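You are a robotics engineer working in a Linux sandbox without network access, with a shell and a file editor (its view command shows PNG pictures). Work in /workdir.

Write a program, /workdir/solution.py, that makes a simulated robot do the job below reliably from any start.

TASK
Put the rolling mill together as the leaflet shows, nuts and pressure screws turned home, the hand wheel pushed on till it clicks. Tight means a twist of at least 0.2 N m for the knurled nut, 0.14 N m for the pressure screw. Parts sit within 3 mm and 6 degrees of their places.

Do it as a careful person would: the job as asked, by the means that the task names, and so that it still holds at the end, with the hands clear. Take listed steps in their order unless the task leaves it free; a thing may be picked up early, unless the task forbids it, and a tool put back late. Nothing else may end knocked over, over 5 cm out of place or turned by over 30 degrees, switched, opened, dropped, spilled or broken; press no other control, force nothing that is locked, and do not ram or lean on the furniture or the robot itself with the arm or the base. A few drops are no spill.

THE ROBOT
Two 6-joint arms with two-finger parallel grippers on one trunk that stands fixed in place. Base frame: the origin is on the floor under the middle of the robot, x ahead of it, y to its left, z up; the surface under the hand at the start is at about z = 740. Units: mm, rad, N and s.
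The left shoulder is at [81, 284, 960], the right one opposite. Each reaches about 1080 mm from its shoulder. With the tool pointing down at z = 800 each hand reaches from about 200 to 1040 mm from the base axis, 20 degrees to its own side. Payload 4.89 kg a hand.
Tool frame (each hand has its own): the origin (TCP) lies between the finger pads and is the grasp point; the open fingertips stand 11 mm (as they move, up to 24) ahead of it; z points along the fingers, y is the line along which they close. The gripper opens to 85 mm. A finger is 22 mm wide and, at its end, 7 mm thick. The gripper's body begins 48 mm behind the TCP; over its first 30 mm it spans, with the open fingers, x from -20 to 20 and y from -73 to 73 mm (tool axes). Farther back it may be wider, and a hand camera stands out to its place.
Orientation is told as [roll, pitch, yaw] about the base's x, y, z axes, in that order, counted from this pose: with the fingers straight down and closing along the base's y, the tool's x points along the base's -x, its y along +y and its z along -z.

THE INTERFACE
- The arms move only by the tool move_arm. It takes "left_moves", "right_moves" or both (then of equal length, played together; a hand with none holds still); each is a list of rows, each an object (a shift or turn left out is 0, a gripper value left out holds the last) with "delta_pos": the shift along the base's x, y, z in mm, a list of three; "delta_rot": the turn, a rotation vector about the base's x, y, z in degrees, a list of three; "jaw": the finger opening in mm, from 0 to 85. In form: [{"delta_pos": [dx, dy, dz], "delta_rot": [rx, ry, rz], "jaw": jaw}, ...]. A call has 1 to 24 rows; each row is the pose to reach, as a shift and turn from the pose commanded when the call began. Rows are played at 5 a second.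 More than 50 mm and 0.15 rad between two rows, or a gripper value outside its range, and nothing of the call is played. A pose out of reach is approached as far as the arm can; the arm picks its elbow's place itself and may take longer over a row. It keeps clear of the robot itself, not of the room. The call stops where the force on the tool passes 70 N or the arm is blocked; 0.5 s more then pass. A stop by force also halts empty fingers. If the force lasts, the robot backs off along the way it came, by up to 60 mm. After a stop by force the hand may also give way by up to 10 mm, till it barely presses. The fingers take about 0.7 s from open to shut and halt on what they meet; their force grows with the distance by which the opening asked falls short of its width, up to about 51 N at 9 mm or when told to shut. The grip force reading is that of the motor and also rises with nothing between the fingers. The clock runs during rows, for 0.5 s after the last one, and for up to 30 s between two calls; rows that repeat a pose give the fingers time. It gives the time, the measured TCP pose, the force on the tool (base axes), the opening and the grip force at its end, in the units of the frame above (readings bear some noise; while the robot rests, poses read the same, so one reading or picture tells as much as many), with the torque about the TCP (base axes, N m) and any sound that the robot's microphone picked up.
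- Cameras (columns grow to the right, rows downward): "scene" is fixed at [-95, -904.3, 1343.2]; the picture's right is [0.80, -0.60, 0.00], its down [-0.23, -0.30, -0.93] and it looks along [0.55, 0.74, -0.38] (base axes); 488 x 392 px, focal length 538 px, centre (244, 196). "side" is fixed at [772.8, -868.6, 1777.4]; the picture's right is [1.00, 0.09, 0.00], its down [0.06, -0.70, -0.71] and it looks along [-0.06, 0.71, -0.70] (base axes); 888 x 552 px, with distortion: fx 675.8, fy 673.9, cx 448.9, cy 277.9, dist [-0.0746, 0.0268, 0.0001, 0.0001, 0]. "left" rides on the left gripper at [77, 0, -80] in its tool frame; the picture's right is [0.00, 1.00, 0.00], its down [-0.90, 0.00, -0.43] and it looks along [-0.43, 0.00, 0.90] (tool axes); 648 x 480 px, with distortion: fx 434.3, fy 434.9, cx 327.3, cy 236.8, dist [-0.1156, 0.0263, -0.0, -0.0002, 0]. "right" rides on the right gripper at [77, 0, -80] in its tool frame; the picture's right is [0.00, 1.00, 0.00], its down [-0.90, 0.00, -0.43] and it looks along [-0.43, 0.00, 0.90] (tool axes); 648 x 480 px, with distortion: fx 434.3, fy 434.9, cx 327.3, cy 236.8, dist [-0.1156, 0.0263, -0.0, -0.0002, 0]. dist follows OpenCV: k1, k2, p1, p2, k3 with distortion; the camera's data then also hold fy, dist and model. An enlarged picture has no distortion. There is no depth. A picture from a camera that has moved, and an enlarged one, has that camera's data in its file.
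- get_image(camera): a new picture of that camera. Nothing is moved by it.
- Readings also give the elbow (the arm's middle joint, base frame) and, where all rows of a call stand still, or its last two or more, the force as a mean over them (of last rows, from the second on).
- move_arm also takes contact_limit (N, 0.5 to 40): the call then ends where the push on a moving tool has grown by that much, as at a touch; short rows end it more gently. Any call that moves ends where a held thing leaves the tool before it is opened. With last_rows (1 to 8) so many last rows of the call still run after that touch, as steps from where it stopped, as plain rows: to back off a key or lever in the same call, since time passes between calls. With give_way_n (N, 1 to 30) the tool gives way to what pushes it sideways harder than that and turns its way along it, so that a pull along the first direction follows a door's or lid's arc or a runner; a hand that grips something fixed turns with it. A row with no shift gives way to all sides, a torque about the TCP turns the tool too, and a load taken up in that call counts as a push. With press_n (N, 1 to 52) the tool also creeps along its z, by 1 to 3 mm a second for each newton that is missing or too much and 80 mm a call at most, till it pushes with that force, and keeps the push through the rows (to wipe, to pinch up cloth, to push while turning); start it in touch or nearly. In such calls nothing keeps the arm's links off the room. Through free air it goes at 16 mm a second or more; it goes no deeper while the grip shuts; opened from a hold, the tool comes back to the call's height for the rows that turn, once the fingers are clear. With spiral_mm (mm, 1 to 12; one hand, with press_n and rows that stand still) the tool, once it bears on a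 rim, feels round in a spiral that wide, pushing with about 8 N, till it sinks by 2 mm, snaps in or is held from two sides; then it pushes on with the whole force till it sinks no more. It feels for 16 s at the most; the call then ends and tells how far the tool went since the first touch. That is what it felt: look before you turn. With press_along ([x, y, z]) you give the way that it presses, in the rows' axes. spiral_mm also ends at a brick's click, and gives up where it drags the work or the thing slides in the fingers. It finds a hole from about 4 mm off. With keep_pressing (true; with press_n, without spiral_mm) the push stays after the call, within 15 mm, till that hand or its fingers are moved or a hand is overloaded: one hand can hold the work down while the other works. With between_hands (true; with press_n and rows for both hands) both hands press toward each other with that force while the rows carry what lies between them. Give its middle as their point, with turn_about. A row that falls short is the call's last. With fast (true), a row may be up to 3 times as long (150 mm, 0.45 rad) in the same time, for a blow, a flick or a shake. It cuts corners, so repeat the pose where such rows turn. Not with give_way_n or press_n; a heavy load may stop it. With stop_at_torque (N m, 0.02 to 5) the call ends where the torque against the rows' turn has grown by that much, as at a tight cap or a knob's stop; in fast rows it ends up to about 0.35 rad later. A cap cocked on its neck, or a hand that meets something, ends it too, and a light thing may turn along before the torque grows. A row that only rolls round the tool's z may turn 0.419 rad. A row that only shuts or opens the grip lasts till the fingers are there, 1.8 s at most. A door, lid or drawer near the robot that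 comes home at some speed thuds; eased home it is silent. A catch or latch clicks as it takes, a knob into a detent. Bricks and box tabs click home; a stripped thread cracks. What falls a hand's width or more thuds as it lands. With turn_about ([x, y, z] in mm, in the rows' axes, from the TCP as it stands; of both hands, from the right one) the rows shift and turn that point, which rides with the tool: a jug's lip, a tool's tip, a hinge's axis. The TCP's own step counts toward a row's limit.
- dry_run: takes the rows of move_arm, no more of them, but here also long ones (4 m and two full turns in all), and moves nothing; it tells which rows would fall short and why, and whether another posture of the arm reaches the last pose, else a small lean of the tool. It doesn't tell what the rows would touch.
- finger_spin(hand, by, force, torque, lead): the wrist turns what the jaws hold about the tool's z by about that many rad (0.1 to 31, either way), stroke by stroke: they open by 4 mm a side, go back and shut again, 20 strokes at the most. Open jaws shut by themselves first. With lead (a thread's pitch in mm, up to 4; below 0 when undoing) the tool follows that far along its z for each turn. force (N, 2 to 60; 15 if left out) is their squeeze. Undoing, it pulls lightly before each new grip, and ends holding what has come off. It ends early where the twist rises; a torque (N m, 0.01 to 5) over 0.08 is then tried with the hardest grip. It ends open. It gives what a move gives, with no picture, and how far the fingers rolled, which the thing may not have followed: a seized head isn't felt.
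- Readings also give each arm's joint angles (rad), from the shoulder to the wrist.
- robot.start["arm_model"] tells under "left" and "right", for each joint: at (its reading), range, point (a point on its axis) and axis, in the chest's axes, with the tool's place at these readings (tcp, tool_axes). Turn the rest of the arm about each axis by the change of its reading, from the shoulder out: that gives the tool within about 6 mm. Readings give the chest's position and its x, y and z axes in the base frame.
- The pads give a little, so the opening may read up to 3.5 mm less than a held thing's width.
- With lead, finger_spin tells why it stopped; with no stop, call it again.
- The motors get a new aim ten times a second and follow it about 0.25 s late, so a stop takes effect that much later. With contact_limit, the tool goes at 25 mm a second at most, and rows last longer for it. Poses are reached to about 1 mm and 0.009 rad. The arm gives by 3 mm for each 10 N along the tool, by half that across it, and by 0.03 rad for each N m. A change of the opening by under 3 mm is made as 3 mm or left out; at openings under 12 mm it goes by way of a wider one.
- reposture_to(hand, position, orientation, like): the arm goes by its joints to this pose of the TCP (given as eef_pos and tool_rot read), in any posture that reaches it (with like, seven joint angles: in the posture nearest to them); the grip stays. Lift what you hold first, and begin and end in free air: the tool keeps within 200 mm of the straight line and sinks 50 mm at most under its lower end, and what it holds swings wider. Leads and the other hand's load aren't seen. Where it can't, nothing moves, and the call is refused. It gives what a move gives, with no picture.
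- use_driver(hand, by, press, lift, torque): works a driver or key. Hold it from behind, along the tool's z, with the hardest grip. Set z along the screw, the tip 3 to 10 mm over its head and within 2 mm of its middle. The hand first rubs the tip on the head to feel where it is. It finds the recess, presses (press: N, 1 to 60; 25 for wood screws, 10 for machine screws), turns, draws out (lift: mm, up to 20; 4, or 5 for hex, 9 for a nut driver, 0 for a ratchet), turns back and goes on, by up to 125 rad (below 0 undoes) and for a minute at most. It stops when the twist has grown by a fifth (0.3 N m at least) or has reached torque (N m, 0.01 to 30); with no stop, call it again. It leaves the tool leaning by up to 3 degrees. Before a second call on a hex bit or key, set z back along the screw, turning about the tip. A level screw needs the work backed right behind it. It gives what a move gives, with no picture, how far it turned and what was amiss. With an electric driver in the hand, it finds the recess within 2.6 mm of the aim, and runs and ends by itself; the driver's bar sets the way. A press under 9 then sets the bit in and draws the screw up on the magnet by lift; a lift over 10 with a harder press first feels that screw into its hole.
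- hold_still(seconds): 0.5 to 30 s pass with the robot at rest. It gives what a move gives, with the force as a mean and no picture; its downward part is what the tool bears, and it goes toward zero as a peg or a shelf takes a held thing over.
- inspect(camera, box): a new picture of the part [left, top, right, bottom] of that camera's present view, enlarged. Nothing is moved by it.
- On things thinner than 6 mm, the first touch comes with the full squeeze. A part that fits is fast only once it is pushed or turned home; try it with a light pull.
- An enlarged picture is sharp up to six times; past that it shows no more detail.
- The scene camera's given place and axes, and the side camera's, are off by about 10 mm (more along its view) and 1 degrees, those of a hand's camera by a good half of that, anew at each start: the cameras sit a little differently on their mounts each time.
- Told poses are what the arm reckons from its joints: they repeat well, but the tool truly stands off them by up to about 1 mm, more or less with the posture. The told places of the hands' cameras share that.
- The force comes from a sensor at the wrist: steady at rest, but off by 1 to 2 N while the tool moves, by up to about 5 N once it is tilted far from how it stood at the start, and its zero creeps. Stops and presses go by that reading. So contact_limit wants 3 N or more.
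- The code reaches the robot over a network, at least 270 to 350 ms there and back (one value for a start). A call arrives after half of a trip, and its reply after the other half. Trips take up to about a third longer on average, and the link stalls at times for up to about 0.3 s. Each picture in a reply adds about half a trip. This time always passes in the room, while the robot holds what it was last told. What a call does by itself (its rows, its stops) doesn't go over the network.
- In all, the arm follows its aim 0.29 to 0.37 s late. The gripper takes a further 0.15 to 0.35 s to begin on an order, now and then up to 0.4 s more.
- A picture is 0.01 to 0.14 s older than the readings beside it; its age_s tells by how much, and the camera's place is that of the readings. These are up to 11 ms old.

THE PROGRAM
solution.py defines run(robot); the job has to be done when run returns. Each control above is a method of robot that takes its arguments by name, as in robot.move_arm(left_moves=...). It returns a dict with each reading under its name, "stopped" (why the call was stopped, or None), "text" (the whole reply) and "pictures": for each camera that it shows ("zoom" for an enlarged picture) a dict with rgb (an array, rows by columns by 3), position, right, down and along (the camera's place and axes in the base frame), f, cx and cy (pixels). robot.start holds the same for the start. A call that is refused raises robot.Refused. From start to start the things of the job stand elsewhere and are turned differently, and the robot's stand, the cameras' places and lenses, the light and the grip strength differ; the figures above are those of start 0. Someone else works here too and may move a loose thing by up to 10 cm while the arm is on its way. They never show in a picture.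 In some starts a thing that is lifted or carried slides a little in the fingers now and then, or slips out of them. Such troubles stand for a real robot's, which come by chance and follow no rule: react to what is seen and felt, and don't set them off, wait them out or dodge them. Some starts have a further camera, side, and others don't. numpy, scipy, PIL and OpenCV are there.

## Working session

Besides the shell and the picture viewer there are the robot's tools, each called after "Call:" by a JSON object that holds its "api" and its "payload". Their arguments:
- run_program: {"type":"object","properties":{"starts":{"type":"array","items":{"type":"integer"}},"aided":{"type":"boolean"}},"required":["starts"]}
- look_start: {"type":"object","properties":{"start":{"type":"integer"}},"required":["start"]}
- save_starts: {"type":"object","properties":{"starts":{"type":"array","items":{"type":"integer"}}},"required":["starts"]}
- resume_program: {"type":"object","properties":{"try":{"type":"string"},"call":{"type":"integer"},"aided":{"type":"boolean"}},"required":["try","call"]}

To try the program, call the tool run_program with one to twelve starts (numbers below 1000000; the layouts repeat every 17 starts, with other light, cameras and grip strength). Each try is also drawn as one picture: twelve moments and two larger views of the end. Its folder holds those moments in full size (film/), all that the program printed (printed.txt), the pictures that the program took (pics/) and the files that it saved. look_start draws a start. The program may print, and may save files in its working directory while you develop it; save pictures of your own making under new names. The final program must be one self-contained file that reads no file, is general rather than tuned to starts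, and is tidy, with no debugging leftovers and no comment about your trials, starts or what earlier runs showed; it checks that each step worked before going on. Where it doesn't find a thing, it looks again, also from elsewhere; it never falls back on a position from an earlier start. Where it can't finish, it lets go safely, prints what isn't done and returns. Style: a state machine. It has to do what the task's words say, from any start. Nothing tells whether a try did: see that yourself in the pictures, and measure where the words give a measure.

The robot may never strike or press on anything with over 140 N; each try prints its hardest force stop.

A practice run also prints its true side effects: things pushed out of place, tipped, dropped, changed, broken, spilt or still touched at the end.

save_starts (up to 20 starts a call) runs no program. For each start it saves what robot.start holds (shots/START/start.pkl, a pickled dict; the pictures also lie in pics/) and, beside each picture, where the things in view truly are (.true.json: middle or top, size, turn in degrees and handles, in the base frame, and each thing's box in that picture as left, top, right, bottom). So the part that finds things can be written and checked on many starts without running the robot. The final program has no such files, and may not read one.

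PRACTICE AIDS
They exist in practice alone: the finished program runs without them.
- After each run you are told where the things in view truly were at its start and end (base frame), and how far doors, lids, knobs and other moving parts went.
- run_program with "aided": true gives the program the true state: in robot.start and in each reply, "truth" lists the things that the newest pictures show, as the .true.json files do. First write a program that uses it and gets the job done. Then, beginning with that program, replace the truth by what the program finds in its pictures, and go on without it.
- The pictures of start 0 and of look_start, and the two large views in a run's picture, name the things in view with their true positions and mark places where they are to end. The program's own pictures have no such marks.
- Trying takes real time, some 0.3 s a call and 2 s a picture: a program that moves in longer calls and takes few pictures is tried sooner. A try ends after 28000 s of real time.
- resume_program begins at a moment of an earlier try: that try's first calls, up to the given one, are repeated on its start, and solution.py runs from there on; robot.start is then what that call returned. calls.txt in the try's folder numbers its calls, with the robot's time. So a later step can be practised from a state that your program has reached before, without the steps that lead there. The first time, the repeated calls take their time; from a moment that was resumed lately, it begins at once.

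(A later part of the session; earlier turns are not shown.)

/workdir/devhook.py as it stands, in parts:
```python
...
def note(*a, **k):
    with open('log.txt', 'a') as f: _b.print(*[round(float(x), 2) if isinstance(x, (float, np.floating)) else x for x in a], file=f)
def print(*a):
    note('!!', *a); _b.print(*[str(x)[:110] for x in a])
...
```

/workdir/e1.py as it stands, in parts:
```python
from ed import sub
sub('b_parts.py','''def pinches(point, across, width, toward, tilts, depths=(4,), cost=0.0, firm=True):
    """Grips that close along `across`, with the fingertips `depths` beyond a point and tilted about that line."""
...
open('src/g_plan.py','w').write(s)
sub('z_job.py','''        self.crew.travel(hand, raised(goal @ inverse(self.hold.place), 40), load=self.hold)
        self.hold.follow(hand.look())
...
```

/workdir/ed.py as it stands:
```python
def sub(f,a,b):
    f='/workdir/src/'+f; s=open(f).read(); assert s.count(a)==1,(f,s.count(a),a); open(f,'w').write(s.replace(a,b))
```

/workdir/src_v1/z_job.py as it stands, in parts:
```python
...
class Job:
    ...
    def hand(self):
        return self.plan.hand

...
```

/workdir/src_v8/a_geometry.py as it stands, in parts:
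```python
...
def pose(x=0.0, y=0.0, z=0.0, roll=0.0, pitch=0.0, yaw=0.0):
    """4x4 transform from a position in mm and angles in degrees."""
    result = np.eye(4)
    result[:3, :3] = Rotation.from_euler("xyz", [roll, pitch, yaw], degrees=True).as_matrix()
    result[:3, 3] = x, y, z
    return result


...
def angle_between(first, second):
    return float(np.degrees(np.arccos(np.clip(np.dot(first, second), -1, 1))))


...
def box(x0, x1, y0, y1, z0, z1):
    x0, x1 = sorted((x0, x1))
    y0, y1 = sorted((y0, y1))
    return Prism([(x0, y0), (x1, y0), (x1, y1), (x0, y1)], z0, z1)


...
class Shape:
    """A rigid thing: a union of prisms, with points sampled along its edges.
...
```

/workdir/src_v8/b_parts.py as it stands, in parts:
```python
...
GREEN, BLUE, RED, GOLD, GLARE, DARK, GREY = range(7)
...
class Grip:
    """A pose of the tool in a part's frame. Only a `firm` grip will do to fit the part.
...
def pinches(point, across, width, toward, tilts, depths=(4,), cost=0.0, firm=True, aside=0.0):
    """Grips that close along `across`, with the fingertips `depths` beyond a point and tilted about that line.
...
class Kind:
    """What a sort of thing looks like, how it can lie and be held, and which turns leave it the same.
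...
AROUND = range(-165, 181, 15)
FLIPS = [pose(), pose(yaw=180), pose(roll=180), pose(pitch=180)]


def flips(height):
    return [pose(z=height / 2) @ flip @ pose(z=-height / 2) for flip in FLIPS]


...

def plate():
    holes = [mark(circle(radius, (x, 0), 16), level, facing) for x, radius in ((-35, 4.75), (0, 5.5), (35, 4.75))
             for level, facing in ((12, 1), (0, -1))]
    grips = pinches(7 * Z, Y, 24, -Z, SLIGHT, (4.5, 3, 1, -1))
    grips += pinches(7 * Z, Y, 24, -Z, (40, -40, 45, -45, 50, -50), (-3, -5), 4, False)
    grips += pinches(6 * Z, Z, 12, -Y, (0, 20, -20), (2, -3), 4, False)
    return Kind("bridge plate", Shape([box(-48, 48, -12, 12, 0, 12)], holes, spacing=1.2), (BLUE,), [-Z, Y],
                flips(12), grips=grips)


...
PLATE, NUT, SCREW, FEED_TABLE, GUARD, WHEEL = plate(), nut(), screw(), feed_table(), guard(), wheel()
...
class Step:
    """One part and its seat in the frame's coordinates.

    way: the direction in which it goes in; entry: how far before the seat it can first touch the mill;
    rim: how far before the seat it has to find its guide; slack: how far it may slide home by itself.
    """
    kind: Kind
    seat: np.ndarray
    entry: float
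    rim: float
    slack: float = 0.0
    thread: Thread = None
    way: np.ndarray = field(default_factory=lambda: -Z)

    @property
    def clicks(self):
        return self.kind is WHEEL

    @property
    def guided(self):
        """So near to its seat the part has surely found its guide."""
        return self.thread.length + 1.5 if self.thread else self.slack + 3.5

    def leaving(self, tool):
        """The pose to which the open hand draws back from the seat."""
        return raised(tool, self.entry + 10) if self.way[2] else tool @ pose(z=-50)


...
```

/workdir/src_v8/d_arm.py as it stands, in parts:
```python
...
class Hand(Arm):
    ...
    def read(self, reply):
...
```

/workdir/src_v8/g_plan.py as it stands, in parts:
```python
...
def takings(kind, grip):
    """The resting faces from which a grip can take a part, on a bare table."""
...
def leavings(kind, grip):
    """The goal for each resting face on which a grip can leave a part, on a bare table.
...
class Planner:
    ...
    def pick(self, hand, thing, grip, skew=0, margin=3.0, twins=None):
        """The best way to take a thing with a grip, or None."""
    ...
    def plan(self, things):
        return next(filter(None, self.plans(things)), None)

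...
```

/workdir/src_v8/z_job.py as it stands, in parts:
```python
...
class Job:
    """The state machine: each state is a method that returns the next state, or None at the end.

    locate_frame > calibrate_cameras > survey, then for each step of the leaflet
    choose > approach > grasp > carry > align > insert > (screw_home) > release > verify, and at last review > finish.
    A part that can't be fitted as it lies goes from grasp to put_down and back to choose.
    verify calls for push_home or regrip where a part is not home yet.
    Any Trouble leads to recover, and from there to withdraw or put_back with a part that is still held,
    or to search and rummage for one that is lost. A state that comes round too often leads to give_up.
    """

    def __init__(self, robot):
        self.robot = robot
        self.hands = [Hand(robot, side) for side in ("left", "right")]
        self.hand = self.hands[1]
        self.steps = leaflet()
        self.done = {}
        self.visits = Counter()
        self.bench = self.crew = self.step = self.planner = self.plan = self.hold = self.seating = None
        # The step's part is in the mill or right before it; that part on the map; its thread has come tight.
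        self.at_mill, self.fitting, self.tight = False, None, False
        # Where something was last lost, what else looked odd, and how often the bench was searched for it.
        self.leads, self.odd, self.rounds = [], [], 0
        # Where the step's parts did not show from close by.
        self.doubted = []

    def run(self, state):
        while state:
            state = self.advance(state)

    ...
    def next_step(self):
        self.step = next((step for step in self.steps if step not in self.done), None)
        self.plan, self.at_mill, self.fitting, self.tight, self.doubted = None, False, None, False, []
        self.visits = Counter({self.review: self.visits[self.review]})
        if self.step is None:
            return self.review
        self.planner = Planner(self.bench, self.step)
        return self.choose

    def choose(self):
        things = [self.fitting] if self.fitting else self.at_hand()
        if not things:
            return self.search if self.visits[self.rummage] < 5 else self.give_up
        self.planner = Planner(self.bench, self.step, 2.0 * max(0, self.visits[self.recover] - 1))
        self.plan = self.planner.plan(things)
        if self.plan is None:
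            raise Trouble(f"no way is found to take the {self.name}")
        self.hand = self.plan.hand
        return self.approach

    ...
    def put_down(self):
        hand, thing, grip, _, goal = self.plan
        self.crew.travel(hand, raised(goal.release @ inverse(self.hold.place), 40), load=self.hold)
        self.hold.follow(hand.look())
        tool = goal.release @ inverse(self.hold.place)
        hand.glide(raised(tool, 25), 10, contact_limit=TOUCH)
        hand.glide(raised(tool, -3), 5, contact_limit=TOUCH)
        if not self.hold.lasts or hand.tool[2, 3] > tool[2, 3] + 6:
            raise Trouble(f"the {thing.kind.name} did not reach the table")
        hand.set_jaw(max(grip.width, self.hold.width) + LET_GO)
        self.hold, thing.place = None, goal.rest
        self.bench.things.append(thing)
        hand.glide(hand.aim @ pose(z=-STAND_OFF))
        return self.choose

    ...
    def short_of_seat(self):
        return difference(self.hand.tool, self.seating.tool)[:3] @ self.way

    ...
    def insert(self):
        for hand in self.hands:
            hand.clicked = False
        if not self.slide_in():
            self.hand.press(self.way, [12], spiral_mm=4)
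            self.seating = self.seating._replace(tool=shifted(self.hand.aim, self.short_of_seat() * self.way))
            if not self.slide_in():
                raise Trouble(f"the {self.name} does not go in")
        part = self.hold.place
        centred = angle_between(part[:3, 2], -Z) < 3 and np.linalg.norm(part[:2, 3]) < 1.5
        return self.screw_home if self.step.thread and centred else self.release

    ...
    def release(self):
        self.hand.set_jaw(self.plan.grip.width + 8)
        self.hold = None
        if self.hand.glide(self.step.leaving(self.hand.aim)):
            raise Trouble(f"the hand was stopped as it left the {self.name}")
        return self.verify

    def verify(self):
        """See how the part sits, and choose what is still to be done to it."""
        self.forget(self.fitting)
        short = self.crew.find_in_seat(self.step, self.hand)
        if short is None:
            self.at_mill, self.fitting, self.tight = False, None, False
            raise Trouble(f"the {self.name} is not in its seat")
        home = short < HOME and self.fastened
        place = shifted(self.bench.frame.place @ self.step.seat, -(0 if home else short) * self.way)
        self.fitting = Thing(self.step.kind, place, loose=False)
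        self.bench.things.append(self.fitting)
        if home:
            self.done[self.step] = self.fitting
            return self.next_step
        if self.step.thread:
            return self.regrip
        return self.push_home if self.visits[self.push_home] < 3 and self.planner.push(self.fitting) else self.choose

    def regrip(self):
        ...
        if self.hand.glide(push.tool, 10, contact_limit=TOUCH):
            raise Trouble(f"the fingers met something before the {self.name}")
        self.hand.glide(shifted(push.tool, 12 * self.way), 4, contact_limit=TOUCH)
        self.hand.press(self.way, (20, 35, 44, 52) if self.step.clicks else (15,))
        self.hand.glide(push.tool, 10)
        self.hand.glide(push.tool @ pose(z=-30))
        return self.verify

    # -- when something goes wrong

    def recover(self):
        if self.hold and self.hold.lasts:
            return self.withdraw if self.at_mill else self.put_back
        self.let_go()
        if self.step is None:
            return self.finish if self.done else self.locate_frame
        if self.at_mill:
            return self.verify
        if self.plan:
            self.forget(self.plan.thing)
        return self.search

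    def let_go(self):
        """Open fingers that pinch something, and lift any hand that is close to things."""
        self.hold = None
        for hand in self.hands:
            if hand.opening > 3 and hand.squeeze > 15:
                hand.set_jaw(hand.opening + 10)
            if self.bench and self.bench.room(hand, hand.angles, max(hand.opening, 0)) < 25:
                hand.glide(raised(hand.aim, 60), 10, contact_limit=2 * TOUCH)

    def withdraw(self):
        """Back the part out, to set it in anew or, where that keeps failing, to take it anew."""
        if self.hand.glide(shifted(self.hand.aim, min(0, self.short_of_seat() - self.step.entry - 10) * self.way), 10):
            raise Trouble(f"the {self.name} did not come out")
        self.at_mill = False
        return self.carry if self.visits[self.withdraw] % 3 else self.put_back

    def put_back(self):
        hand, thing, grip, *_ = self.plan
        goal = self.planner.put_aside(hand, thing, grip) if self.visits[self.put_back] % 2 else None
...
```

View /workdir/view/a.png

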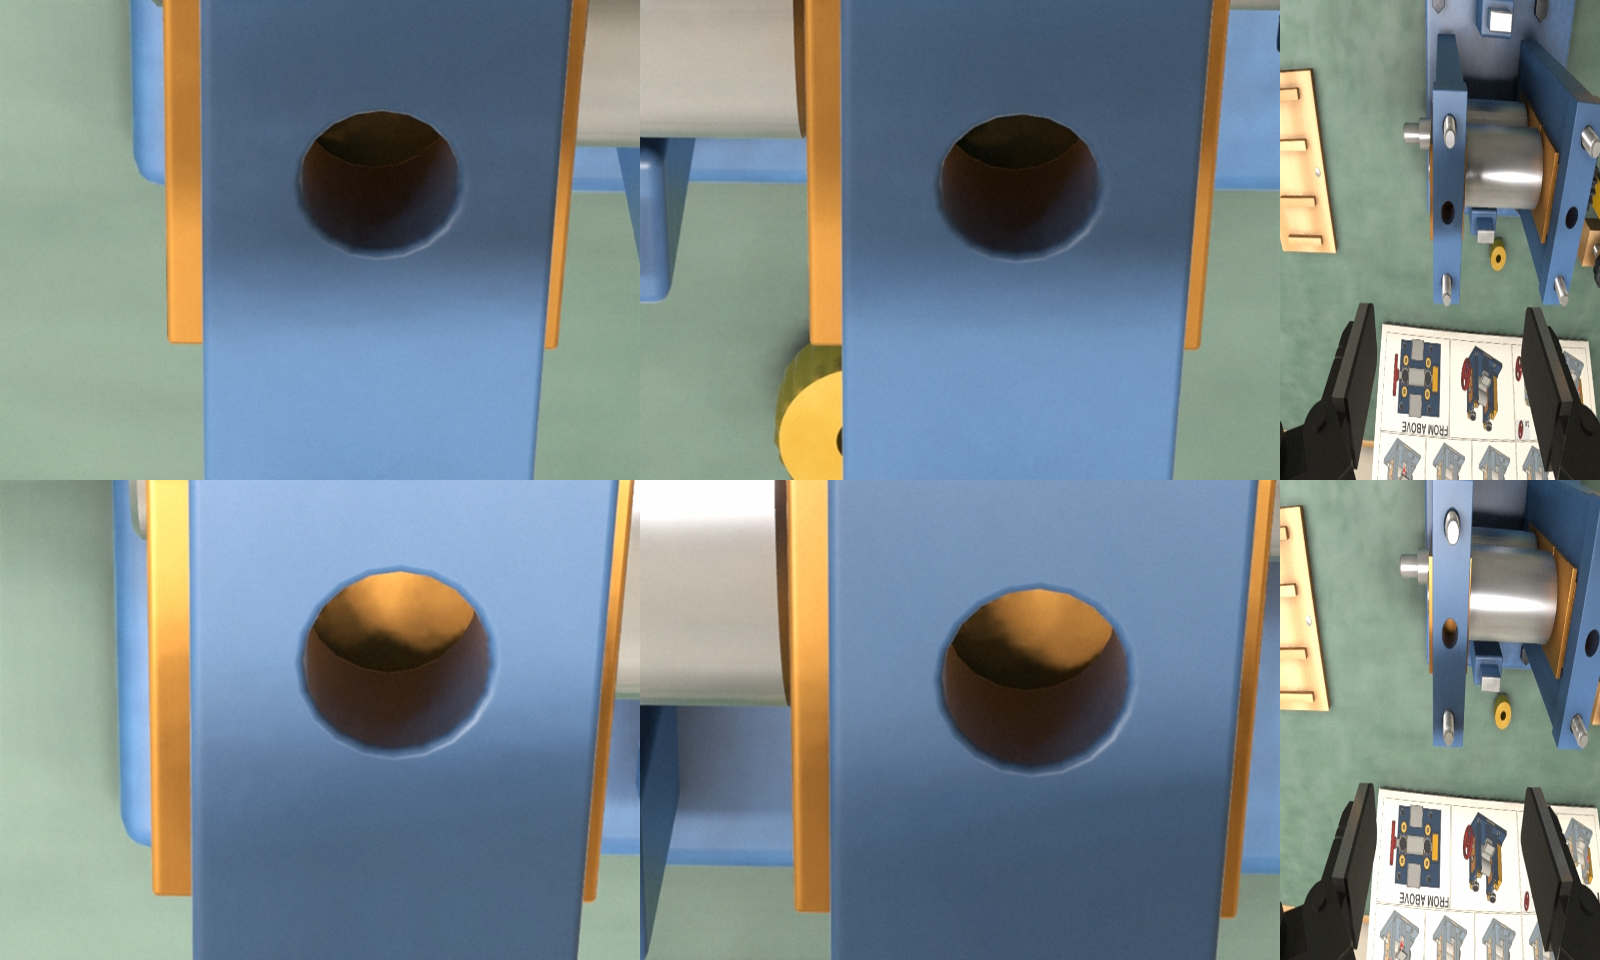

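```bash
cd /workdir; cmp solution.py final_v8.py && echo "solution is v8 final"; cat src/g_plan.py; cat build.py
```

```text
solution is v8 final


# ---------------------------------------------------------------- planning

# The tool's pose and opening for taking a thing, and the angle by which the closing fingers turn it.
Pick = namedtuple("Pick", "cost tool opening skew")
# The tool's pose with the part in its seat, the part's turn and lean there, and how far before that it is let go.
Seating = namedtuple("Seating", "cost tool turn drop")
# A part's place on the table, and the pose from which it is let go to get there.
Goal = namedtuple("Goal", "cost rest release")
# `goal` is None for the seat in the mill.
Plan = namedtuple("Plan", "hand thing grip pick goal")

STAND_OFF = 60.0
# How much the fingers open to leave a part on the table.
LET_GO = 12


def effort(tool, angles):
    """How unhandy a posture is: a tilted tool, a stretched arm, a wrist near the end of its turn."""
    return (angle_between(tool[:3, 2], -Z) / 12 + 6 * max(0.0, 0.6 - angles[2]) + 0.2 * abs(angles[5])
            + 2 * max(0.0, abs(angles[5]) - 2.5))


@functools.cache
def clears_own_part(kind, grip):
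    return hand_shape(round(grip.width + 6)).gap(grip.tool, kind.shape, np.eye(4)) > 1.5


@functools.cache
def takings(kind, grip):
    """The resting faces from which a grip can take a part, on a bare table."""
    if not clears_own_part(kind, grip):
        return set()
    corners = hand_shape(round(grip.width)).corners
    return {index for index, rest in enumerate(kind.rests) for tool in (rest @ twin @ grip.tool for twin in kind.twins)
            if tool[2, 2] < -0.45 and apply(tool, corners)[:, 2].min() > 2}


def tipped_poses(kind, lying, axis):
    """A lying part as it is tipped about an axis, for as long as it would fall back: (angle, pose) pairs."""
    corners, weight = kind.shape.corners, kind.shape.core.mean(0)
    yield 0, lying
    for angle in range(5, 60, 5):
        tipped = twist(np.r_[0, 0, 0, angle * axis]) @ lying
        pivot = corners[np.argmin(apply(tipped, corners)[:, 2])]
        if np.cross(axis, apply(tipped, weight) - apply(tipped, pivot))[2] < 2:
            return
        yield angle, shifted(tipped, apply(lying, pivot) * (1, 1, 0) - apply(tipped, pivot))


@functools.cache
def leavings(kind, grip):
    """The goal for each resting face on which a grip can leave a part, on a bare table.

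    Where the hand would meet the table first, the part is let fall or tip over a little.
    """
    corners = np.vstack([hand_shape(round(grip.width + more)).corners for more in (0, LET_GO)])
    goals = {}
    for (index, rest), twin in itertools.product(enumerate(kind.rests), kind.twins):
        forward = (rest @ twin @ grip.tool)[:3, 2]
        for angle, tipped in tipped_poses(kind, rest @ twin, unit(np.cross(Z, forward))) if forward[2] < 0.3 else ():
            tool = tipped @ grip.tool
            fall = max(0.0, 4.5 - apply(tool, corners)[:, 2].min())
            cost = angle / 5 + fall / 2 + angle_between(tool[:3, 2], -Z) / 12
            if tool[2, 2] < -0.55 and fall < 8 and (index not in goals or cost < goals[index].cost):
                goals[index] = Goal(cost, rest @ twin, raised(tipped, fall))
    return goals


class Planner:
    """Chooses the arm and the grip for a step, with a stop on the table where no single grip will do.

    whim: how much chance weighs in the choice, so that a step that went wrong is tried in another way.
    """

    def __init__(self, bench, step, whim=0.0):
        self.bench, self.step, self.whim = bench, step, whim
        self.way = bench.frame.place[:3, :3] @ step.way
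        self.seatings, self.dead_ends = {}, set()

    def handiest(self, hand, options, appraise):
        """The cheapest of (tool, detail) options, as (cost, tool, detail, result), or None.

        appraise(tool, detail) gives a further cost and a result, or None where the option won't do.
        """
        reachable = [(effort(tool, angles) + self.whim * self.bench.random.random(), tool, detail)
                     for tool, detail in options if tool[2, 2] < -0.3 and (angles := hand.joints(tool)) is not None]
        best = None
        for cost, tool, detail in sorted(reachable, key=lambda option: option[0]):
            if best is not None and cost >= best[0] - 0.2:
                break
            found = appraise(tool, detail)
            if found is not None and (best is None or cost + found[0] < best[0]):
                best = cost + found[0], tool, detail, found[1]
        return best

    def room(self, hand, tools, opening, margin, but=()):
        """The least gap round the gripper over some poses; None if that is too small or the arm can't take them."""
        least = FAR
        for tool in tools:
            angles = hand.joints(tool)
            if angles is None or self.bench.arm_room(hand, angles) < 3 * margin:
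                return None
            least = min(least, self.bench.room_round(hand_shape(round(opening)), tool, but),
                        self.bench.room_from_other_arm(hand, angles, parked=True) - 20)
            if least < margin:
                return None
        return least

    def pick(self, hand, thing, grip, skew=0, margin=3.0, twins=None):
        """The best way to take a thing with a grip, or None."""
        shape, slant = thing.kind.shape, np.radians(abs(skew))
        opening = min(85, round(grip.width / np.cos(slant) + 36 * np.tan(slant) + 8 + 2 * margin))
        turned = thing.turned(skew)

        def appraise(tool, _):
            if self.bench.height(hand_shape(round(grip.width)), tool) < 0.65 * margin:
                return None
            if skew and hand_shape(opening).gap(tool, shape, thing.place) < 2:
                return None
            ways = [tool, tool @ pose(z=-STAND_OFF), tool @ pose(z=-20), raised(tool, 40)]
            room = self.room(hand, ways, opening, margin, [thing])
            return None if room is None else (0.3 * max(0.0, 8 - room), None)

        if not clears_own_part(thing.kind, grip) or skew and self.bench.room_round(shape, turned, [thing]) < 2:
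            return None
        twins = twins or grip.twins or thing.kind.twins
        best = self.handiest(hand, [(turned @ twin @ grip.tool, None) for twin in twins], appraise)
        return best and Pick(best[0], best[1], opening, skew)

    def push(self, thing):
        """The hand and the pick with which the fingertips can best push a thing into its seat, or None."""
        options = [(hand, pick) for hand in self.bench.hands for push in thing.kind.pushes
                   if (pick := self.pick(hand, thing, push, margin=1.0))]
        return min(options, key=lambda option: option[1].cost, default=None)

    def seating(self, hand, held, width, margin=1.8):
        """The best way to bring a part, held at a place in the tool's frame, to its seat, or None."""
        step, seat = self.step, self.bench.frame.place @ self.step.seat

        def appraise(tool, _):
            backs = np.linspace(step.slack, step.entry + 10, int(step.entry / 20) + 2)
            ways = [shifted(tool, -back * self.way) for back in backs] + [step.leaving(tool)]
            room = self.room(hand, ways, width + 8, margin)
            if room is None:
                return None
            drop = step.slack
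            while drop > 0 and self.room(hand, [shifted(tool, (1 - drop) * self.way)], width + 8, margin):
                drop -= 1
            return 0.3 * max(0.0, 8 - room) + 0.1 * drop, drop

        side = inverse(seat)[:3, :3] @ unit(np.cross(Z, hand.base - seat[:3, 3]))
        for lean in (0, 1, 2, 3, 4) if step.thread else (0,):
            tipped = pose(z=step.rim) @ twist(np.r_[0, 0, 0, lean * side]) @ pose(z=-step.rim)
            options = [(seat @ tipped @ twin @ inverse(held), tipped @ twin) for twin in step.kind.twins]
            best = self.handiest(hand, options, appraise)
            if best:
                return Seating(best[0] + 3 * lean, *best[1:])
        return None

    def seating_for(self, hand, grip):
        """The seating for a grip. A threaded part may be set in with any grip, and gripped anew to be turned."""
        if (hand, grip) not in self.seatings:
            fit = (grip.firm or self.step.thread) and clears_own_part(self.step.kind, grip)
            self.seatings[hand, grip] = self.seating(hand, inverse(grip.tool), grip.width) if fit else None
        return self.seatings[hand, grip]

    def direct(self, things, **leeway):
        """The cheapest plan that takes one of the things straight to its seat, or None."""
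        best, least = None, np.inf
        for grip, hand, thing in itertools.product(self.step.kind.grips, self.bench.hands, things):
            if grip.cost >= least - 0.5:
                break
            seating = self.seating_for(hand, grip)
            pick = seating and grip.cost + seating.cost < least - 0.3 and self.pick(hand, thing, grip, **leeway)
            if pick and grip.cost + seating.cost + pick.cost < least:
                best, least = Plan(hand, thing, grip, pick, None), grip.cost + seating.cost + pick.cost
        return best

    def stages(self):
        """The stops on the table that lead to a grip which fits the part: (grip, goal) pairs, last stop first."""
        kind, stages = self.step.kind, []
        faces, known = set(), set()
        for grip in kind.grips:
            if takings(kind, grip) - faces and any(self.seating_for(hand, grip) for hand in self.bench.hands):
                faces |= takings(kind, grip)
        while faces:
            known |= faces
            stage = [(grip, goal) for grip in kind.grips
                     for index, goal in leavings(kind, grip).items() if index in faces]
            stages.append(sorted(stage, key=lambda pair: pair[0].cost + pair[1].cost))
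            faces = {index for grip, _ in stage for index in takings(kind, grip)} - known
        return stages

    def free_spots(self, hand, thing):
        """Bare spots on the table, the best for a hand to work at first."""
        radius = thing.kind.shape.radius + 22
        clearing = Shape([cylinder(radius, 1, 60, count=10)], spacing=10)
        spots = apply(self.bench.frame.place, [(x, y, 0) for x in np.linspace(radius - 235, 160, 9)
                                               for y in range(-480, 421, 30)])
        shared = np.array([560, hand.sign * 90, self.bench.level])
        for spot in sorted(spots, key=lambda spot: np.linalg.norm(spot - shared)):
            place = pose(*spot)
            if (self.bench.room_round(clearing, place) > 0
                    and FRAME.shape.gap(self.bench.frame.place, clearing, place) > 15):
                yield spot

    def set_down(self, hand, thing, grip, goal, stage=None):
        """A goal moved to where a hand can leave a thing so, and whence it can go on to the stage after; or None."""
        others = [other for other in self.bench.things if other is not thing]

        def appraise(_, spot):
            there = Thing(thing.kind, spot @ goal.rest)
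            with self.bench.supposing(others):
                if not self.pick(hand, Thing(thing.kind, spot @ goal.release), grip, twins=[pose()]):
                    return None
            with self.bench.supposing([*others, there]):
                fine = stage is None or (self.advance([there], stage - 1) if stage else self.direct([there]))
            return (0, None) if fine else None

        for point in itertools.islice(self.free_spots(hand, thing), 0, 30, 3):
            spots = [pose(*point, yaw=yaw) for yaw in range(0, 360, 15)]
            best = self.handiest(hand, [(spot @ goal.release @ grip.tool, spot) for spot in spots], appraise)
            if best:
                return Goal(best[0], best[2] @ goal.rest, best[2] @ goal.release)
        return None

    def advance(self, things, stage, **leeway):
        """A plan that takes one of the things to a stop of the given stage, or None."""
        for (grip, goal), hand, thing in itertools.product(self.stages[stage], self.bench.hands, things):
            if (hand, grip, stage) not in self.dead_ends and (pick := self.pick(hand, thing, grip, **leeway)):
                if placed := self.set_down(hand, thing, grip, goal, stage):
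                    return Plan(hand, thing, grip, pick, placed)
                self.dead_ends.add((hand, grip, stage))
        return None

    def relay(self, things, **leeway):
        """A plan that brings one of the things nearer to a pose from which it can be fitted, or None."""
        return next(filter(None, (self.advance(things, stage, **leeway) for stage in range(len(self.stages)))), None)

    def put_aside(self, hand, thing, grip):
        """Any free place on the table for a thing that a hand holds, or None. What comes in a holder stays there."""
        if thing.kind.stand is not None:
            return None
        goals = sorted(leavings(thing.kind, grip).values(), key=lambda goal: goal.cost)
        return next(filter(None, (self.set_down(hand, thing, grip, goal) for goal in goals)), None)

    def make_room(self, things):
        """A plan that takes a loose neighbour away from one of the things, or None."""
        for thing, other in itertools.product(things, self.bench.things):
            gap = thing.kind.shape.gap(thing.place, other.kind.shape, other.place)
            if other.loose and other not in things and gap < FAR:
                for grip, hand in itertools.product(other.kind.grips, self.bench.hands):
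                    pick = self.pick(hand, other, grip)
                    goal = self.put_aside(hand, other, grip) if pick else None
                    if goal is not None:
                        return Plan(hand, other, grip, pick, goal)
        return None

    def plans(self, things):
        """Plans, or None in their place, from the roomiest to the tightest."""
        yield self.direct(things)
        yield self.relay(things)
        for skew in (15, -15, 28, -28, 40, -40):
            yield self.relay(things, skew=skew)
        yield self.make_room(things)
        yield self.direct(things, margin=1.0)
        yield self.relay(things, margin=1.0)

    def plan(self, things):
        return next(filter(None, self.plans(things)), None)

    def turning(self):
        """The hand, the grip and the seating with which a threaded part can best be turned, or None."""
        options = [(hand, grip, seating) for hand in self.bench.hands for grip in self.step.kind.grips
                   if grip.firm and (seating := self.seating_for(hand, grip))]
        return min(options, key=lambda option: option[2].cost, default=None)
import glob,sys,pickle,base64,zlib,re
s=''.join(open(f).read() for f in sorted(glob.glob('/workdir/src/*.py')))
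if 'final' in sys.argv: s=re.sub(r'(?m)^ *note\(.*\n','',s)
else: s+=open('/workdir/devhook.py').read()
for a in sys.argv[1:]:
    if a.endswith('.py'): s+='\n'+open(a).read()
    elif a.endswith('.pkl'):
        s+='\nRESUME = '+repr(base64.b64encode(zlib.compress(open(a,'rb').read())).decode())+'\n'; print('resume at call',pickle.load(open(a,'rb'))['calls'])
    elif '=' in a: s+='\n'+a+'\n'
open('/workdir/solution.py','w').write(s)
compile(s,'solution.py','exec'); print(len(s.splitlines()),'lines')
```

```bash
cd /workdir && sed -n 38,76p src/f_search.py; sed -n 98,250p src/f_search.py; sed -n 1,45p src/e_bench.py
```

```text
def grid(first, second, reach, stride):
    """Shifts within a disc in the plane of two directions."""
    steps = np.arange(-(reach // stride), reach // stride + 1) * stride
    return np.array([a * first + b * second for a in steps for b in steps if np.hypot(a, b) <= reach])


def lying_poses(kind, rest):
    """A kind on one of its resting faces, turned in all ways that look different."""
    if kind.spin is not None and abs(rest[2, :3] @ kind.spin) > 0.99:
        return [rest]
    span = 360 / sum((rest @ twin @ inverse(rest))[2, 2] > 0.9999 for twin in kind.twins)
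    count = int(span / min(12.0, 280 / LOOKS[kind].radius)) + 1
    return [pose(yaw=yaw) @ rest for yaw in np.linspace(0, span, count, endpoint=False)]


def guesses(picture, kind, rests, region, level, samples=500):
    """The likeliest places of a thing that lies at a level with its middle in a region of the picture, with scores."""
    shape = LOOKS[kind]
    rows, columns = np.nonzero(grown(region, 2))
    stride = max(2, int(np.sqrt(len(rows) / samples)) + 1)
    pixels = np.c_[columns, rows][(rows % stride == 0) & (columns % stride == 0)]
    painted = cv2.GaussianBlur(np.isin(picture.paints, kind.colours).astype(np.float32), (0, 0), 1.5)
    for rest in rests if len(pixels) else ():
        spots = picture.on_level(pixels, level + apply(rest, shape.centre)[2])
        middle = np.median(spots, 0)
        places = [shifted(turned, middle - apply(turned, shape.centre)) for turned in lying_poses(kind, rest)]
        if min(picture.silhouette(shape, place).sum() for place in places[::len(places) // 3 + 1]) < 2.5 * region.sum():
            found = [best_shift(picture, shape, place, spots - middle, painted) for place in places]
            yield from sorted(found, key=lambda pair: -pair[0])[:3]


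REACH_OF_SPOT = Shape([cylinder(75, 0, 30, count=16)], spacing=30)
FRAME_PLAY = (1.2, 1.2, 1.2, 0.12, 0.12, 0.2)
LYING = (5, 5, 0.6, 0.3, 0.3, 8)
UNSURE = (8, 8, 8, 1, 1, 5)
LEANING = (6, 6, 6, 8, 8, 8)


            self.account_for(thing)

    def account_for(self, thing):
        self.masks[thing] = self.picture.silhouette(thing.kind.shape, thing.place, 4)

    def explained(self, but=None):
        return np.any([self.backdrop, *(mask for thing, mask in self.masks.items() if thing is not but)], 0)

    def blockers(self, but=None):
        return [(thing.kind.shape, thing.place) for thing, mask in self.masks.items()
                if thing is not but and mask.any()]

    def colour_match(self, kind, place, but=None):
        """The share of a thing that should show at a place, and the share of that which has its colour."""
        points = apply(inverse(self.picture.camera) @ place, LOOKS[kind].core)
        shown = self.picture.shows(points, self.blockers(but))
        if not shown.any():
            return 0.0, 0.0
        x, y = np.round(self.picture.pixels(points[shown])).astype(int).T
        return shown.mean(), np.isin(self.picture.paints[y, x], kind.colours).mean()

    def right_way_round(self, kind, place, but):
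        """The place of a thing, or one of its rivals if the thing's own hue fills that outline clearly better."""
        shown, hues = ~self.explained(but), self.picture.tints[..., :2]
        covered = self.picture.silhouette(kind.shape, place) & shown
        if covered.sum() < 200:
            return place
        own = np.median(hues[covered], 0)
        votes = np.sign(hues @ own - 0.45 * own @ own) * shown
        best, most = place, votes[covered].sum()
        for turn in kind.rivals:
            count = votes[self.picture.silhouette(kind.shape, place @ turn)].sum()
            if count > most + 0.025 * covered.sum():
                best, most = place @ turn, count
        return best

    def along_spokes(self, place):
        """The place of a fallen wheel, turned so that its four spokes lie along its own x and z."""
        angles = np.radians(np.arange(0, 360, 3))
        pixels = self.picture.project(apply(place, 26 * np.c_[np.sin(angles), 0 * angles, np.cos(angles)]))
        inside = self.picture.contains(pixels)
        red = self.picture.paints[tuple(np.round(pixels[inside]).astype(int).T[::-1])] == RED
        return place @ pose(pitch=np.degrees(np.angle(np.exp(4j * angles[inside][red]).sum())) / 4)

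    def judge(self, kind, place, spread=LYING, but=None):
        """The thing fitted near a place, with a score from 0 to 1 for how well it explains the picture there."""
        place, support = settle(self.picture, LOOKS[kind], place, spread, blockers=self.blockers(but))
        if kind.hollow and spread is LYING:
            place = self.right_way_round(kind, place, but)
            place, support = settle(self.picture, LOOKS[kind], place, spread, blockers=self.blockers(but))
        if kind is WHEEL and abs(place[2, 1]) > 0.6:
            place = self.along_spokes(place)
        shown, match = self.colour_match(kind, place, but)
        covered = self.picture.silhouette(LOOKS[kind], place)
        ring = grown(covered, 6) & ~grown(covered, 3)
        spill = (np.isin(self.picture.paints, kind.colours) & ~self.explained(but))[ring].sum() / max(ring.sum(), 1)
        return Thing(kind, place, score=support * min(1.0, 1.1 * match) * (1 - 0.8 * spill) * min(1.0, 0.35 + shown))

    def locate(self, kind, place, but=None):
        """The thing that best fits the picture within a few millimetres of a place."""
        starts = [place, best_shift(self.picture, kind.shape, place, grid(X, Y, 10, 1), None, self.blockers(but))[1]]
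        if kind.stand is not None:
            starts += [place @ pose(x=x) for x in (3, -3)]
        if kind is SCREW:
            starts += [place @ pose(yaw=yaw) for yaw in (12, -12)]
        if place[2, 2] < 0.99:
            starts += [place @ turn for turn in kind.rivals]

        def merit(thing):
            edges = self.picture.facing_edges(kind.shape, inverse(self.picture.camera) @ thing.place)[0]
            return thing.score * len(edges) ** 0.15

        return max((self.judge(kind, start, but=but) for start in starts), key=merit)

    def is_free(self, thing):
        """Whether no known thing takes up its room, but for the holder that it comes in."""
        others = (other for other in self.masks if thing.kind not in dict(other.kind.contents))
        return not any(thing.overlaps(other) for other in others)

    def in_holders(self, kinds):
        """Things of these kinds that stand in the holders and are not accounted for."""
        found = []
        for holder in list(self.masks):
            for kind, slot in holder.kind.contents:
                place = holder.place @ slot
                vacant = kind in kinds and self.is_free(Thing(kind, place))
                if vacant and (thing := self.locate(kind, place)).score > 0.4:
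                    self.account_for(thing)
                    found.append(thing)
        return found

    def identify(self, kinds, patch, upright):
        """The thing that best explains a patch of the picture, or None."""
        rough = []
        for kind in kinds:
            painted = patch & np.isin(self.picture.paints, kind.colours)
            rests = kind.rests if kind.stand is None else [kind.stand, *kind.rests]
            if painted.sum() > 0.15 * patch.sum():
                found = guesses(self.picture, kind, rests[:1] if upright else rests, painted, self.level)
                rough += [(score, kind, place) for score, place in found]
        rough.sort(key=lambda entry: -entry[0])
        things = [self.judge(kind, place) for score, kind, place in rough[:8 if upright else 20]
                  if score > 0.6 * rough[0][0]]
        return max(things, key=lambda thing: thing.score, default=None)

    def reconsider(self, thing, seen, kinds, upright=False):
        """A known thing as it is `seen` here, or in its stead what explains its patch clearly better."""
        if seen.score > CLEAR or thing.kind.stand is not None:
            return seen
        mask = self.masks.pop(thing)
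        patch = grown(mask, 8) & (self.picture.paints != GREEN) & ~self.explained()
        other = self.identify([kind for kind in kinds if not kind.contents], patch, upright)
        better = other and other.score > max(seen.score + 0.08, thing.score, other.kind.sure) and self.is_free(other)
        self.masks[thing] = mask
        return other if better else seen

    def discover(self, kinds, upright):
        """Things of these kinds among what is not accounted for, and the spots that stay unexplained."""
        eye = self.picture.camera[:3, 3]
        least = 200 * (self.picture.focal[0] / max(eye[2] - self.level, 150)) ** 2 * 0.6
        found, spots = self.in_holders(kinds), []
        queue = patches((self.picture.paints != GREEN) & ~self.explained(), least)
        while queue:
            patch = queue.pop(0)
            thing = self.identify(kinds, patch, upright)
            if thing is None or thing.score < thing.kind.sure or not self.is_free(thing):
                spots.append(self.picture.on_level(np.argwhere(patch).mean(0)[::-1], self.level + 10)[0])
                continue
            new = [Thing(kind, thing.place @ place, score=thing.score) for kind, place in thing.kind.contents]
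            thing.loose = not new
            for one in [thing, *new]:
                self.account_for(one)
                found.append(one)
            queue += [rest for rest in patches(patch & ~self.explained(), least) if rest.sum() < 0.9 * patch.sum()]
        return found, spots


def patches(mask, least):
    """The connected parts of a mask that have at least so many pixels, the largest first."""
    count, labels, stats, _ = cv2.connectedComponentsWithStats(grown(grown(mask, -2), 2).astype(np.uint8))
    order = 1 + np.argsort(-stats[1:count, cv2.CC_STAT_AREA])
    return [labels == label for label in order if stats[label, cv2.CC_STAT_AREA] >= least]


def masked(picture, solids, margin):
    mask = np.zeros(picture.rgb.shape[:2], bool)
    for shape, place in solids:
        mask |= picture.silhouette(shape, place)
    return grown(mask, margin)


def fit_to_all(sightings, kind, place):
    """A thing in any pose, fitted to several pictures from a guess that suits the first."""


# ---------------------------------------------------------------- the bench and the ways across it


@dataclass(eq=False)
class Thing:
    kind: Kind
    place: np.ndarray
    loose: bool = True
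    score: float = 1.0

    @property
    def centre(self):
        return apply(self.place, self.kind.shape.centre)

    def overlaps(self, other):
        inside = apply(inverse(other.place) @ self.place, self.kind.shape.core)
        return (other.kind.shape.distance(inside) < 0).mean() > 0.15

    def turned(self, yaw):
        """Its place after a turn about the upright through its middle."""
        return pose(*self.centre, yaw=yaw) @ shifted(self.place, -self.centre)


class Bench:
    """What is known to stand on and round the bench, and how much room that leaves the arms."""

    # How high over the table an empty hand crosses it, and the lower heights at which a part is carried if it can be.
    CROSSING, CARRYING = (140, 190, 230, 280), (65, 90, 125)

    def __init__(self, frame_place, hands):
        self.frame = Thing(FRAME, frame_place, loose=False)
        self.leaflet = Thing(LEAFLET, frame_place @ pose(x=190), loose=False)
        self.things = [self.frame, self.leaflet]
        self.hands = hands
        self.random = np.random.default_rng(0)

    @property
    def level(self):
        return self.frame.place[2, 3]

    @contextlib.contextmanager
    def supposing(self, things):
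        actual, self.things = self.things, things
```

```bash
cd /workdir && python3 - <<'E'
from ed import sub
sub('b_parts.py','''def plate():
    holes =''','''def plate():
    """Its two faces look alike, but its thread takes a screw from above only."""
    holes =''')
sub('b_parts.py','''    grips += pinches(6 * Z, Z, 12, -Y, (0, 20, -20), (2, -3), 4, False)
    return Kind("bridge plate", Shape([box(-48, 48, -12, 12, 0, 12)], holes, spacing=1.2), (BLUE,), [-Z, Y],
                flips(12), grips=grips)
''','''    grips += [Grip(OVERTURN @ grip.tool, grip.width, grip.cost, False) for grip in grips]
    grips += pinches(6 * Z, Z, 12, -Y, (0, 20, -20), (2, -3), 4, False)
    return Kind("bridge plate", Shape([box(-48, 48, -12, 12, 0, 12)], holes, spacing=1.2), (BLUE,), [-Z, Y, X],
                grips=grips)
''')
sub('b_parts.py','''FLIPS = [pose(), pose(yaw=180), pose(roll=180), pose(pitch=180)]
''','''FLIPS = [pose(), pose(yaw=180), pose(roll=180), pose(pitch=180)]
# What turns a bridge plate upside down.
OVERTURN = pose(z=12, roll=180)
''')
sub('b_parts.py','''    rim: how far before the seat it has to find its guide; slack: how far it may slide home by itself.
''','''    rim: how far before the seat it has to find its guide; slack: how far it may slide home by itself.
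    gauges: for a screw that is only tried in its thread and taken out again, the step of the plate with that thread.
''')
sub('b_parts.py','''    way: np.ndarray = field(default_factory=lambda: -Z)
''','''    way: np.ndarray = field(default_factory=lambda: -Z)
    gauges: "Step" = None
''')
sub('z_job.py','''    verify calls for push_home or regrip where a part is not home yet.
''','''    verify calls for push_home or regrip where a part is not home yet.
    A bridge plate that has fallen is gauged with a screw: insert > feel_thread > withdraw > put_back > judge_plate.
''')
sub('z_job.py','''        self.doubted = []

    def run(''','''        self.doubted = []
        # A bridge plate has fallen, so either face may be up; the step that gauges one; the screw met a thread there.
        self.tumbled, self.gauging, self.threaded = False, None, None

    def run(''')
sub('z_job.py','''        self.step = next((step for step in self.steps if step not in self.done), None)
''','''        self.step = self.gauging or next((step for step in self.steps if step not in self.done), None)
''')
sub('z_job.py','''Counter({self.review: self.visits[self.review]})''','''Counter({state: self.visits[state] for state in (self.review, self.judge_plate)})''')
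sub('z_job.py','''    def choose(self):
''','''    def choose(self):
        if self.threaded is not None:
            return self.judge_plate
''')
sub('z_job.py','''        self.hold, thing.place = None, goal.rest
''','''        self.hold, thing.place, thing.loose = None, goal.rest, True
''')
sub('z_job.py','''        part = self.hold.place
        centred =''','''        if self.step.gauges:
            return self.feel_thread
        part = self.hold.place
        centred =''')
sub('z_job.py','''            self.done[self.step] = self.fitting
            return self.next_step
''','''            self.done[self.step] = self.fitting
            if self.step.kind is PLATE and self.tumbled:
                self.gauging = next(replace(step, gauges=self.step) for step in self.steps
                                    if step.kind is SCREW and step.seat[1, 3] == self.step.seat[1, 3])
            return self.next_step
''')
sub('z_job.py','''    # -- when something goes wrong

    def recover(self):
        if self.hold and self.hold.lasts:
            return self.withdraw if self.at_mill else self.put_back
''','''    # -- when something goes wrong

    def feel_thread(self):
        """A thread stops the screw; through a plate that is upside down it just sinks."""
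        self.threaded = self.short_of_seat() > self.step.thread.length / 2
        note("threaded", self.threaded)
        return self.withdraw

    def judge_plate(self):
        """Go on where the plate is the right way up, or else take it off to turn it over."""
        step, threaded = self.gauging.gauges, self.threaded
        self.gauging = self.threaded = None
        if threaded:
            return self.next_step
        plate = self.done.pop(step)
        plate.place = plate.place @ OVERTURN
        self.next_step()
        self.fitting = plate
        return self.choose

    def recover(self):
        if self.hold and self.hold.lasts:
            return self.withdraw if self.at_mill else self.put_back
        self.tumbled |= bool(self.hold) and self.plan.thing.kind is PLATE
''')
sub('z_job.py','''        return self.carry if self.visits[self.withdraw] % 3 else self.put_back''','''        return self.carry if self.threaded is None and self.visits[self.withdraw] % 3 else self.put_back''')
E
cat t11.py; export OMP_NUM_THREADS=1; cat > t32.py <<'E'
from dev import *
for g in PLATE.grips:
    if takings(PLATE,g) or leavings(PLATE,g): print(g.tool[:3,3],g.tool[:3,2],g.firm,round(g.cost,1),takings(PLATE,g),{k:round(v.cost,1) for k,v in leavings(PLATE,g).items()})
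E
python3 t32.py | awk 'NR%2' | tail -52 | cut -c1-120 | awk 'NR%3==0'
```

```text
# kinematic dry run of the whole state machine: t11.py layout[:seed] ...
import dev,time,sys
from dev import *
from t7 import world
from types import SimpleNamespace as NS
G=Job.advance.__globals__
class Fake:
    Refused=KeyError
    def __init__(s,start): s.start=start; s.rows=0
    def reply(s,h,T,w):
        a=h.joints(T)
        if a is None: raise Trouble('UNREACHABLE')
        return {'stopped':None,'text':'heard: snap rose to the torque',h.side+'_eef_pos':T[:3,3],h.side+'_tool_rot':Rotation.from_matrix((T@pose(pitch=-180))[:3,:3]).as_euler('xyz'),h.side+'_joint angles':np.insert(a,2,0),h.side+'_grip_width':w,h.side+'_gripper_force':0}
    def move_arm(s,**k):
        h=s.job.hands['left_moves' not in k]; rows=k[h.side+'_moves']; w=rows[0].get('jaw',h.opening); s.rows+=len(rows); last=h.aim
        for r in rows:
            T=moved(h.aim,np.r_[r['delta_pos'],r['delta_rot']]); d=difference(last,T); last=T
            assert np.linalg.norm(d[:3])<50 and np.linalg.norm(d[3:])<8.59,d
        if w==0: w=s.job.plan.grip.width
        return s.reply(h,T,w)
    def finger_spin(s,hand,**k):
        h=s.job.hand; return s.reply(h,s.job.seating.tool,h.opening)
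class FHold:
    lasts=True
    def __init__(s,hand,bench,shape,places): s.shape,s.place,s.width=shape,inverse(hand.tool)@places[0]@twist(rng.normal(size=6)*.3),hand.opening
    def follow(s,p): return 0
    def in_view(s,p): return True
G['Hold']=FHold; G['note']=lambda *a:None
Hand.look=lambda h:NS(tool=h.tool)
Crew.sighting=lambda s,p:NS(locate=lambda k,pl,but=None:Thing(k,pl),reconsider=lambda t,s,k:s)
Crew.frame_in=lambda s,p,x:s.bench.frame.place
Crew.refresh=lambda s,p,k,u=True:[]
Crew.place_leaflet=lambda s:None
def find(s,step,hand):
    p=next(s.examine(step.kind,s.bench.frame.place@step.seat,hand),None)
    if p is None: out.append('NOVIEW')
    return 9 if step.thread and not job.tight else 0
Crew.find_in_seat=find
_ex=Bench.explore
def ex(s,*a):
    t=time.time(); r=_ex(s,*a); out.append(f'X{"" if r else "FAIL"}{len(job.done)}:{time.time()-t:.0f}s'); return r
Bench.explore=ex
_fg=Job.forget
Job.search=lambda s:(s.bench.things.append(s.plan.thing) if s.plan and s.plan.thing not in s.bench.things else 0,s.choose)[1]
G['print']=lambda *a:out.append(f'[{len(job.done)} {str(a[0])[:60]}]')
for arg in sys.argv[1:]:
    s,seed=(list(map(int,arg.split(':')))+[0])[:2]; rng=np.random.default_rng(seed); out=[]; t0=time.time()
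    b=world(s); r=Fake(pickle.load(open(f'shots/{s}/start.pkl','rb'))); job=r.job=Job(r); b.hands=job.hands; job.bench=b; job.crew=Crew(job.hands,b)
    free=[t for t in b.things if t.loose and t.kind.stand is None]
    for t in free[-1:]+(list(rng.choice(free,4)) if seed else []):   # the unseen nut, and things moved by someone
        old=t.place
        for k in range(200):
            t.place=(b.frame.place@pose(rng.uniform(-220,200),rng.uniform(-200,300)) if t is free[-1] else shifted(old,np.r_[rng.uniform(-70,70,2),0])@pose(yaw=rng.uniform(-30,30)))
            c=apply(inverse(b.frame.place),t.centre)
            if b.room_round(t.kind.shape,t.place,[t])>15 and c[0]>-225 and c[1]<500: break
        else: t.place=old
    job.run(job.survey)
    out=[o for i,o in enumerate(out) if o not in out[max(0,i-1):i]]
    if 'Not done' in out[-1]: out.append(str([(t.kind.name[:5],apply(inverse(b.frame.place),t.centre).round().tolist()) for t in job.at_hand()])+str(b.frame.place[:2,3]))
    print(arg,' '.join(out),r.rows,'rows',round(time.time()-t0),'s',flush=True)
[  5.51  -0.   -15.55] [-0.26  0.    0.97] False 2.1 set() {1: 13.3}
[ 7.28  0.   27.  ] [-0.34  0.   -0.94] True 2.6 set() {0: 2.2, 1: np.float64(12.7)}
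[ 6.03  0.   29.49] [-0.26  0.   -0.97] True 2.9 {0} {0: 1.8, 1: np.float64(12.8)}
[  9.89  -0.   -12.13] [-0.5   0.    0.87] False 3.0 {2} {1: np.float64(12.0)}
[ 7.96  0.   28.88] [-0.34  0.   -0.94] True 3.4 {0} {0: 2.2, 1: 12.2}
[ 10.64  -0.   -13.43] [-0.5   0.    0.87] False 3.6 {2} {1: 11.6}
[12.71  0.   22.15] [-0.64  0.   -0.77] True 4.0 {2} {0: 4.5, 1: 11.6, 2: 4.2}
[ 8.65  0.   30.75] [-0.34  0.   -0.94] True 4.2 {0} {0: np.float64(1.8), 1: 12.2}
[ 11.64  -0.   -15.16] [-0.5   0.    0.87] False 4.4 {2} {1: 11.6}
[12.64  0.   28.89] [-0.5   0.   -0.87] True 5.2 {0, 2} {0: 3.1, 1: 11.6}
[ 14.96  -0.   -12.83] [-0.64  0.    0.77] False 5.4 {2} {1: 11.6, 2: 4.2}
[ 7.75 21.28  6.  ] [-0.34 -0.94  0.  ] False 6.0 {1} {0: np.float64(12.1), 1: 1.7}
[17.53  0.   27.9 ] [-0.64  0.   -0.77] False 8.0 {0, 2} {0: 3.9, 1: 11.6, 2: 4.2}
[ 9.46 25.98  6.  ] [-0.34 -0.94  0.  ] False 8.0 {1} {0: 11.6, 1: 1.7}
[18.82  0.   29.43] [-0.64  0.   -0.77] False 8.8 {0, 2} {0: np.float64(3.7), 1: 11.6, 2: 4.2}
[ 20.9   -0.   -12.53] [-0.77  0.    0.64] False 9.0 {2} {1: 11.6, 2: 3.3}
[22.43  0.   25.82] [-0.77  0.   -0.64] False 9.8 {2} {0: 4.8, 1: 11.6, 2: 3.3}
```

```bash
cd /workdir && export OMP_NUM_THREADS=1 OPENBLAS_NUM_THREADS=1; python3 - <<'E'
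s=open('t11.py').read()
s=s.replace("for arg in sys.argv[1:]:",'''def feel(s):
    n=s.__dict__.setdefault('felt',Counter()); n[s.step.gauges]+=1; s.threaded=n[s.step.gauges]>1; return s.withdraw
feel.__name__='feel_thread'; Job.feel_thread=feel
_pd=Job.put_down
def pd(s):
    g=s.plan.goal
    if s.plan.thing.kind is PLATE: out.append(f'P{len(s.done)}{s.hand.side[0]} z{np.round(g.rest[2,:3]).astype(int).tolist()} tilt{angle_between(s.plan.pick.tool[:3,2],-Z):.0f}/{angle_between((g.release@s.plan.grip.tool)[:3,2],-Z):.0f} fall{(g.release-g.rest)[2,3]:.0f}')
    return _pd(s)
Job.put_down=pd
_ns=Job.next_step
def ns(s):
    s.tumbled=True
    return None if len(s.done)>=10 and not s.gauging else _ns(s)
Job.next_step=ns
for arg in sys.argv[1:]:''').replace("if 'Not done' in out[-1]","if out and 'Not done' in out[-1]")
open('t33.py','w').write(s)
E
(timeout 550 python3 t33.py 0 1 2 3 4 5 6 7 8 > o1.txt 2>&1 &) ; timeout 550 python3 t33.py 9 10 11 12 13 14 15 16 > o2.txt 2>&1; sleep 20; cat o1.txt o2.txt | cut -c1-330
```

```text
0 P8l z[1, 0, 0] tilt40/50 fall0 P9l z[1, 0, 0] tilt40/50 fall0 1673 rows 49 s
1 P8l z[1, 0, 0] tilt40/50 fall0 P9l z[0, 0, 1] tilt20/15 fall4 P9l z[1, 0, 0] tilt40/50 fall0 1659 rows 41 s
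2 P8l z[1, 0, 0] tilt40/50 fall0 P9l z[0, 0, 1] tilt30/25 fall4 P9l z[1, 0, 0] tilt40/50 fall0 1704 rows 47 s
3 P8l z[1, 0, 0] tilt40/50 fall0 P9l z[0, 0, 1] tilt40/35 fall4 P9l z[1, 0, 0] tilt40/50 fall0 1605 rows 46 s
4 X3:0s P8l z[1, 0, 0] tilt40/50 fall0 X9:0s P9r z[1, 0, 0] tilt45/45 fall0 X9:0s P9l z[1, 0, 0] tilt40/50 fall0 1835 rows 57 s
5 X0:0s P8l z[1, 0, 0] tilt40/50 fall0 P9l z[1, 0, 0] tilt40/50 fall0 1476 rows 42 s
6 P8l z[1, 0, 0] tilt40/50 fall0 P9l z[1, 0, 0] tilt40/50 fall0 1492 rows 50 s
7 P8l z[1, 0, 0] tilt40/50 fall0 P9l z[0, 0, 1] tilt40/35 fall4 P9l z[1, 0, 0] tilt40/50 fall0 1828 rows 54 s
9 X4:0s X4:1s P8l z[0, 0, 1] tilt30/25 fall4 P8l z[1, 0, 0] tilt40/50 fall0 P9l z[0, 0, 1] tilt20/15 fall4 P9l z[1, 0, 0] tilt40/50 fall0 1945 rows 59 s
10 P8l z[1, 0, 0] tilt40/50 fall0 X8:0s P9l z[1, 0, 0] tilt40/50 fall0 1600 rows 48 s
11 P8l z[1, 0, 0] tilt50/40 fall0 P9l z[1, 0, 0] tilt50/40 fall0 1586 rows 86 s
12 P8l z[1, 0, 0] tilt40/50 fall0 P9l z[1, 0, 0] tilt40/50 fall0 1591 rows 44 s
13 P8l z[1, 0, 0] tilt40/50 fall0 P9l z[1, 0, 0] tilt40/50 fall0 1623 rows 44 s
14 P8l z[1, 0, 0] tilt40/50 fall0 P9l z[1, 0, 0] tilt40/50 fall0 1456 rows 40 s
15 P8l z[1, 0, 0] tilt40/50 fall0 P9l z[1, 0, 0] tilt40/50 fall0 1757 rows 47 s
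16 P8r z[1, 0, 0] tilt40/50 fall0 P9l z[1, 0, 0] tilt40/50 fall0 1606 rows 40 s
```

```bash
cd /workdir && cat > x_flip.py <<'E'
# practice only: both plates are believed to lie upside down, so that they get turned over and have to be turned back
STEPS = [8, 9, 10]; STOP_AT = 3
_lied = []
def HOOK(self, state):
    if state.__name__ == 'choose' and not _lied:
        _lied.append(1); self.tumbled = True
        for t in self.bench.things:
            if t.kind is PLATE: t.place = t.place @ OVERTURN
    if state.__name__ == 'judge_plate': _b.print('threaded', self.threaded, end='; ')
E
python3 build.py x_flip.py
```

```text
2561 lines
```

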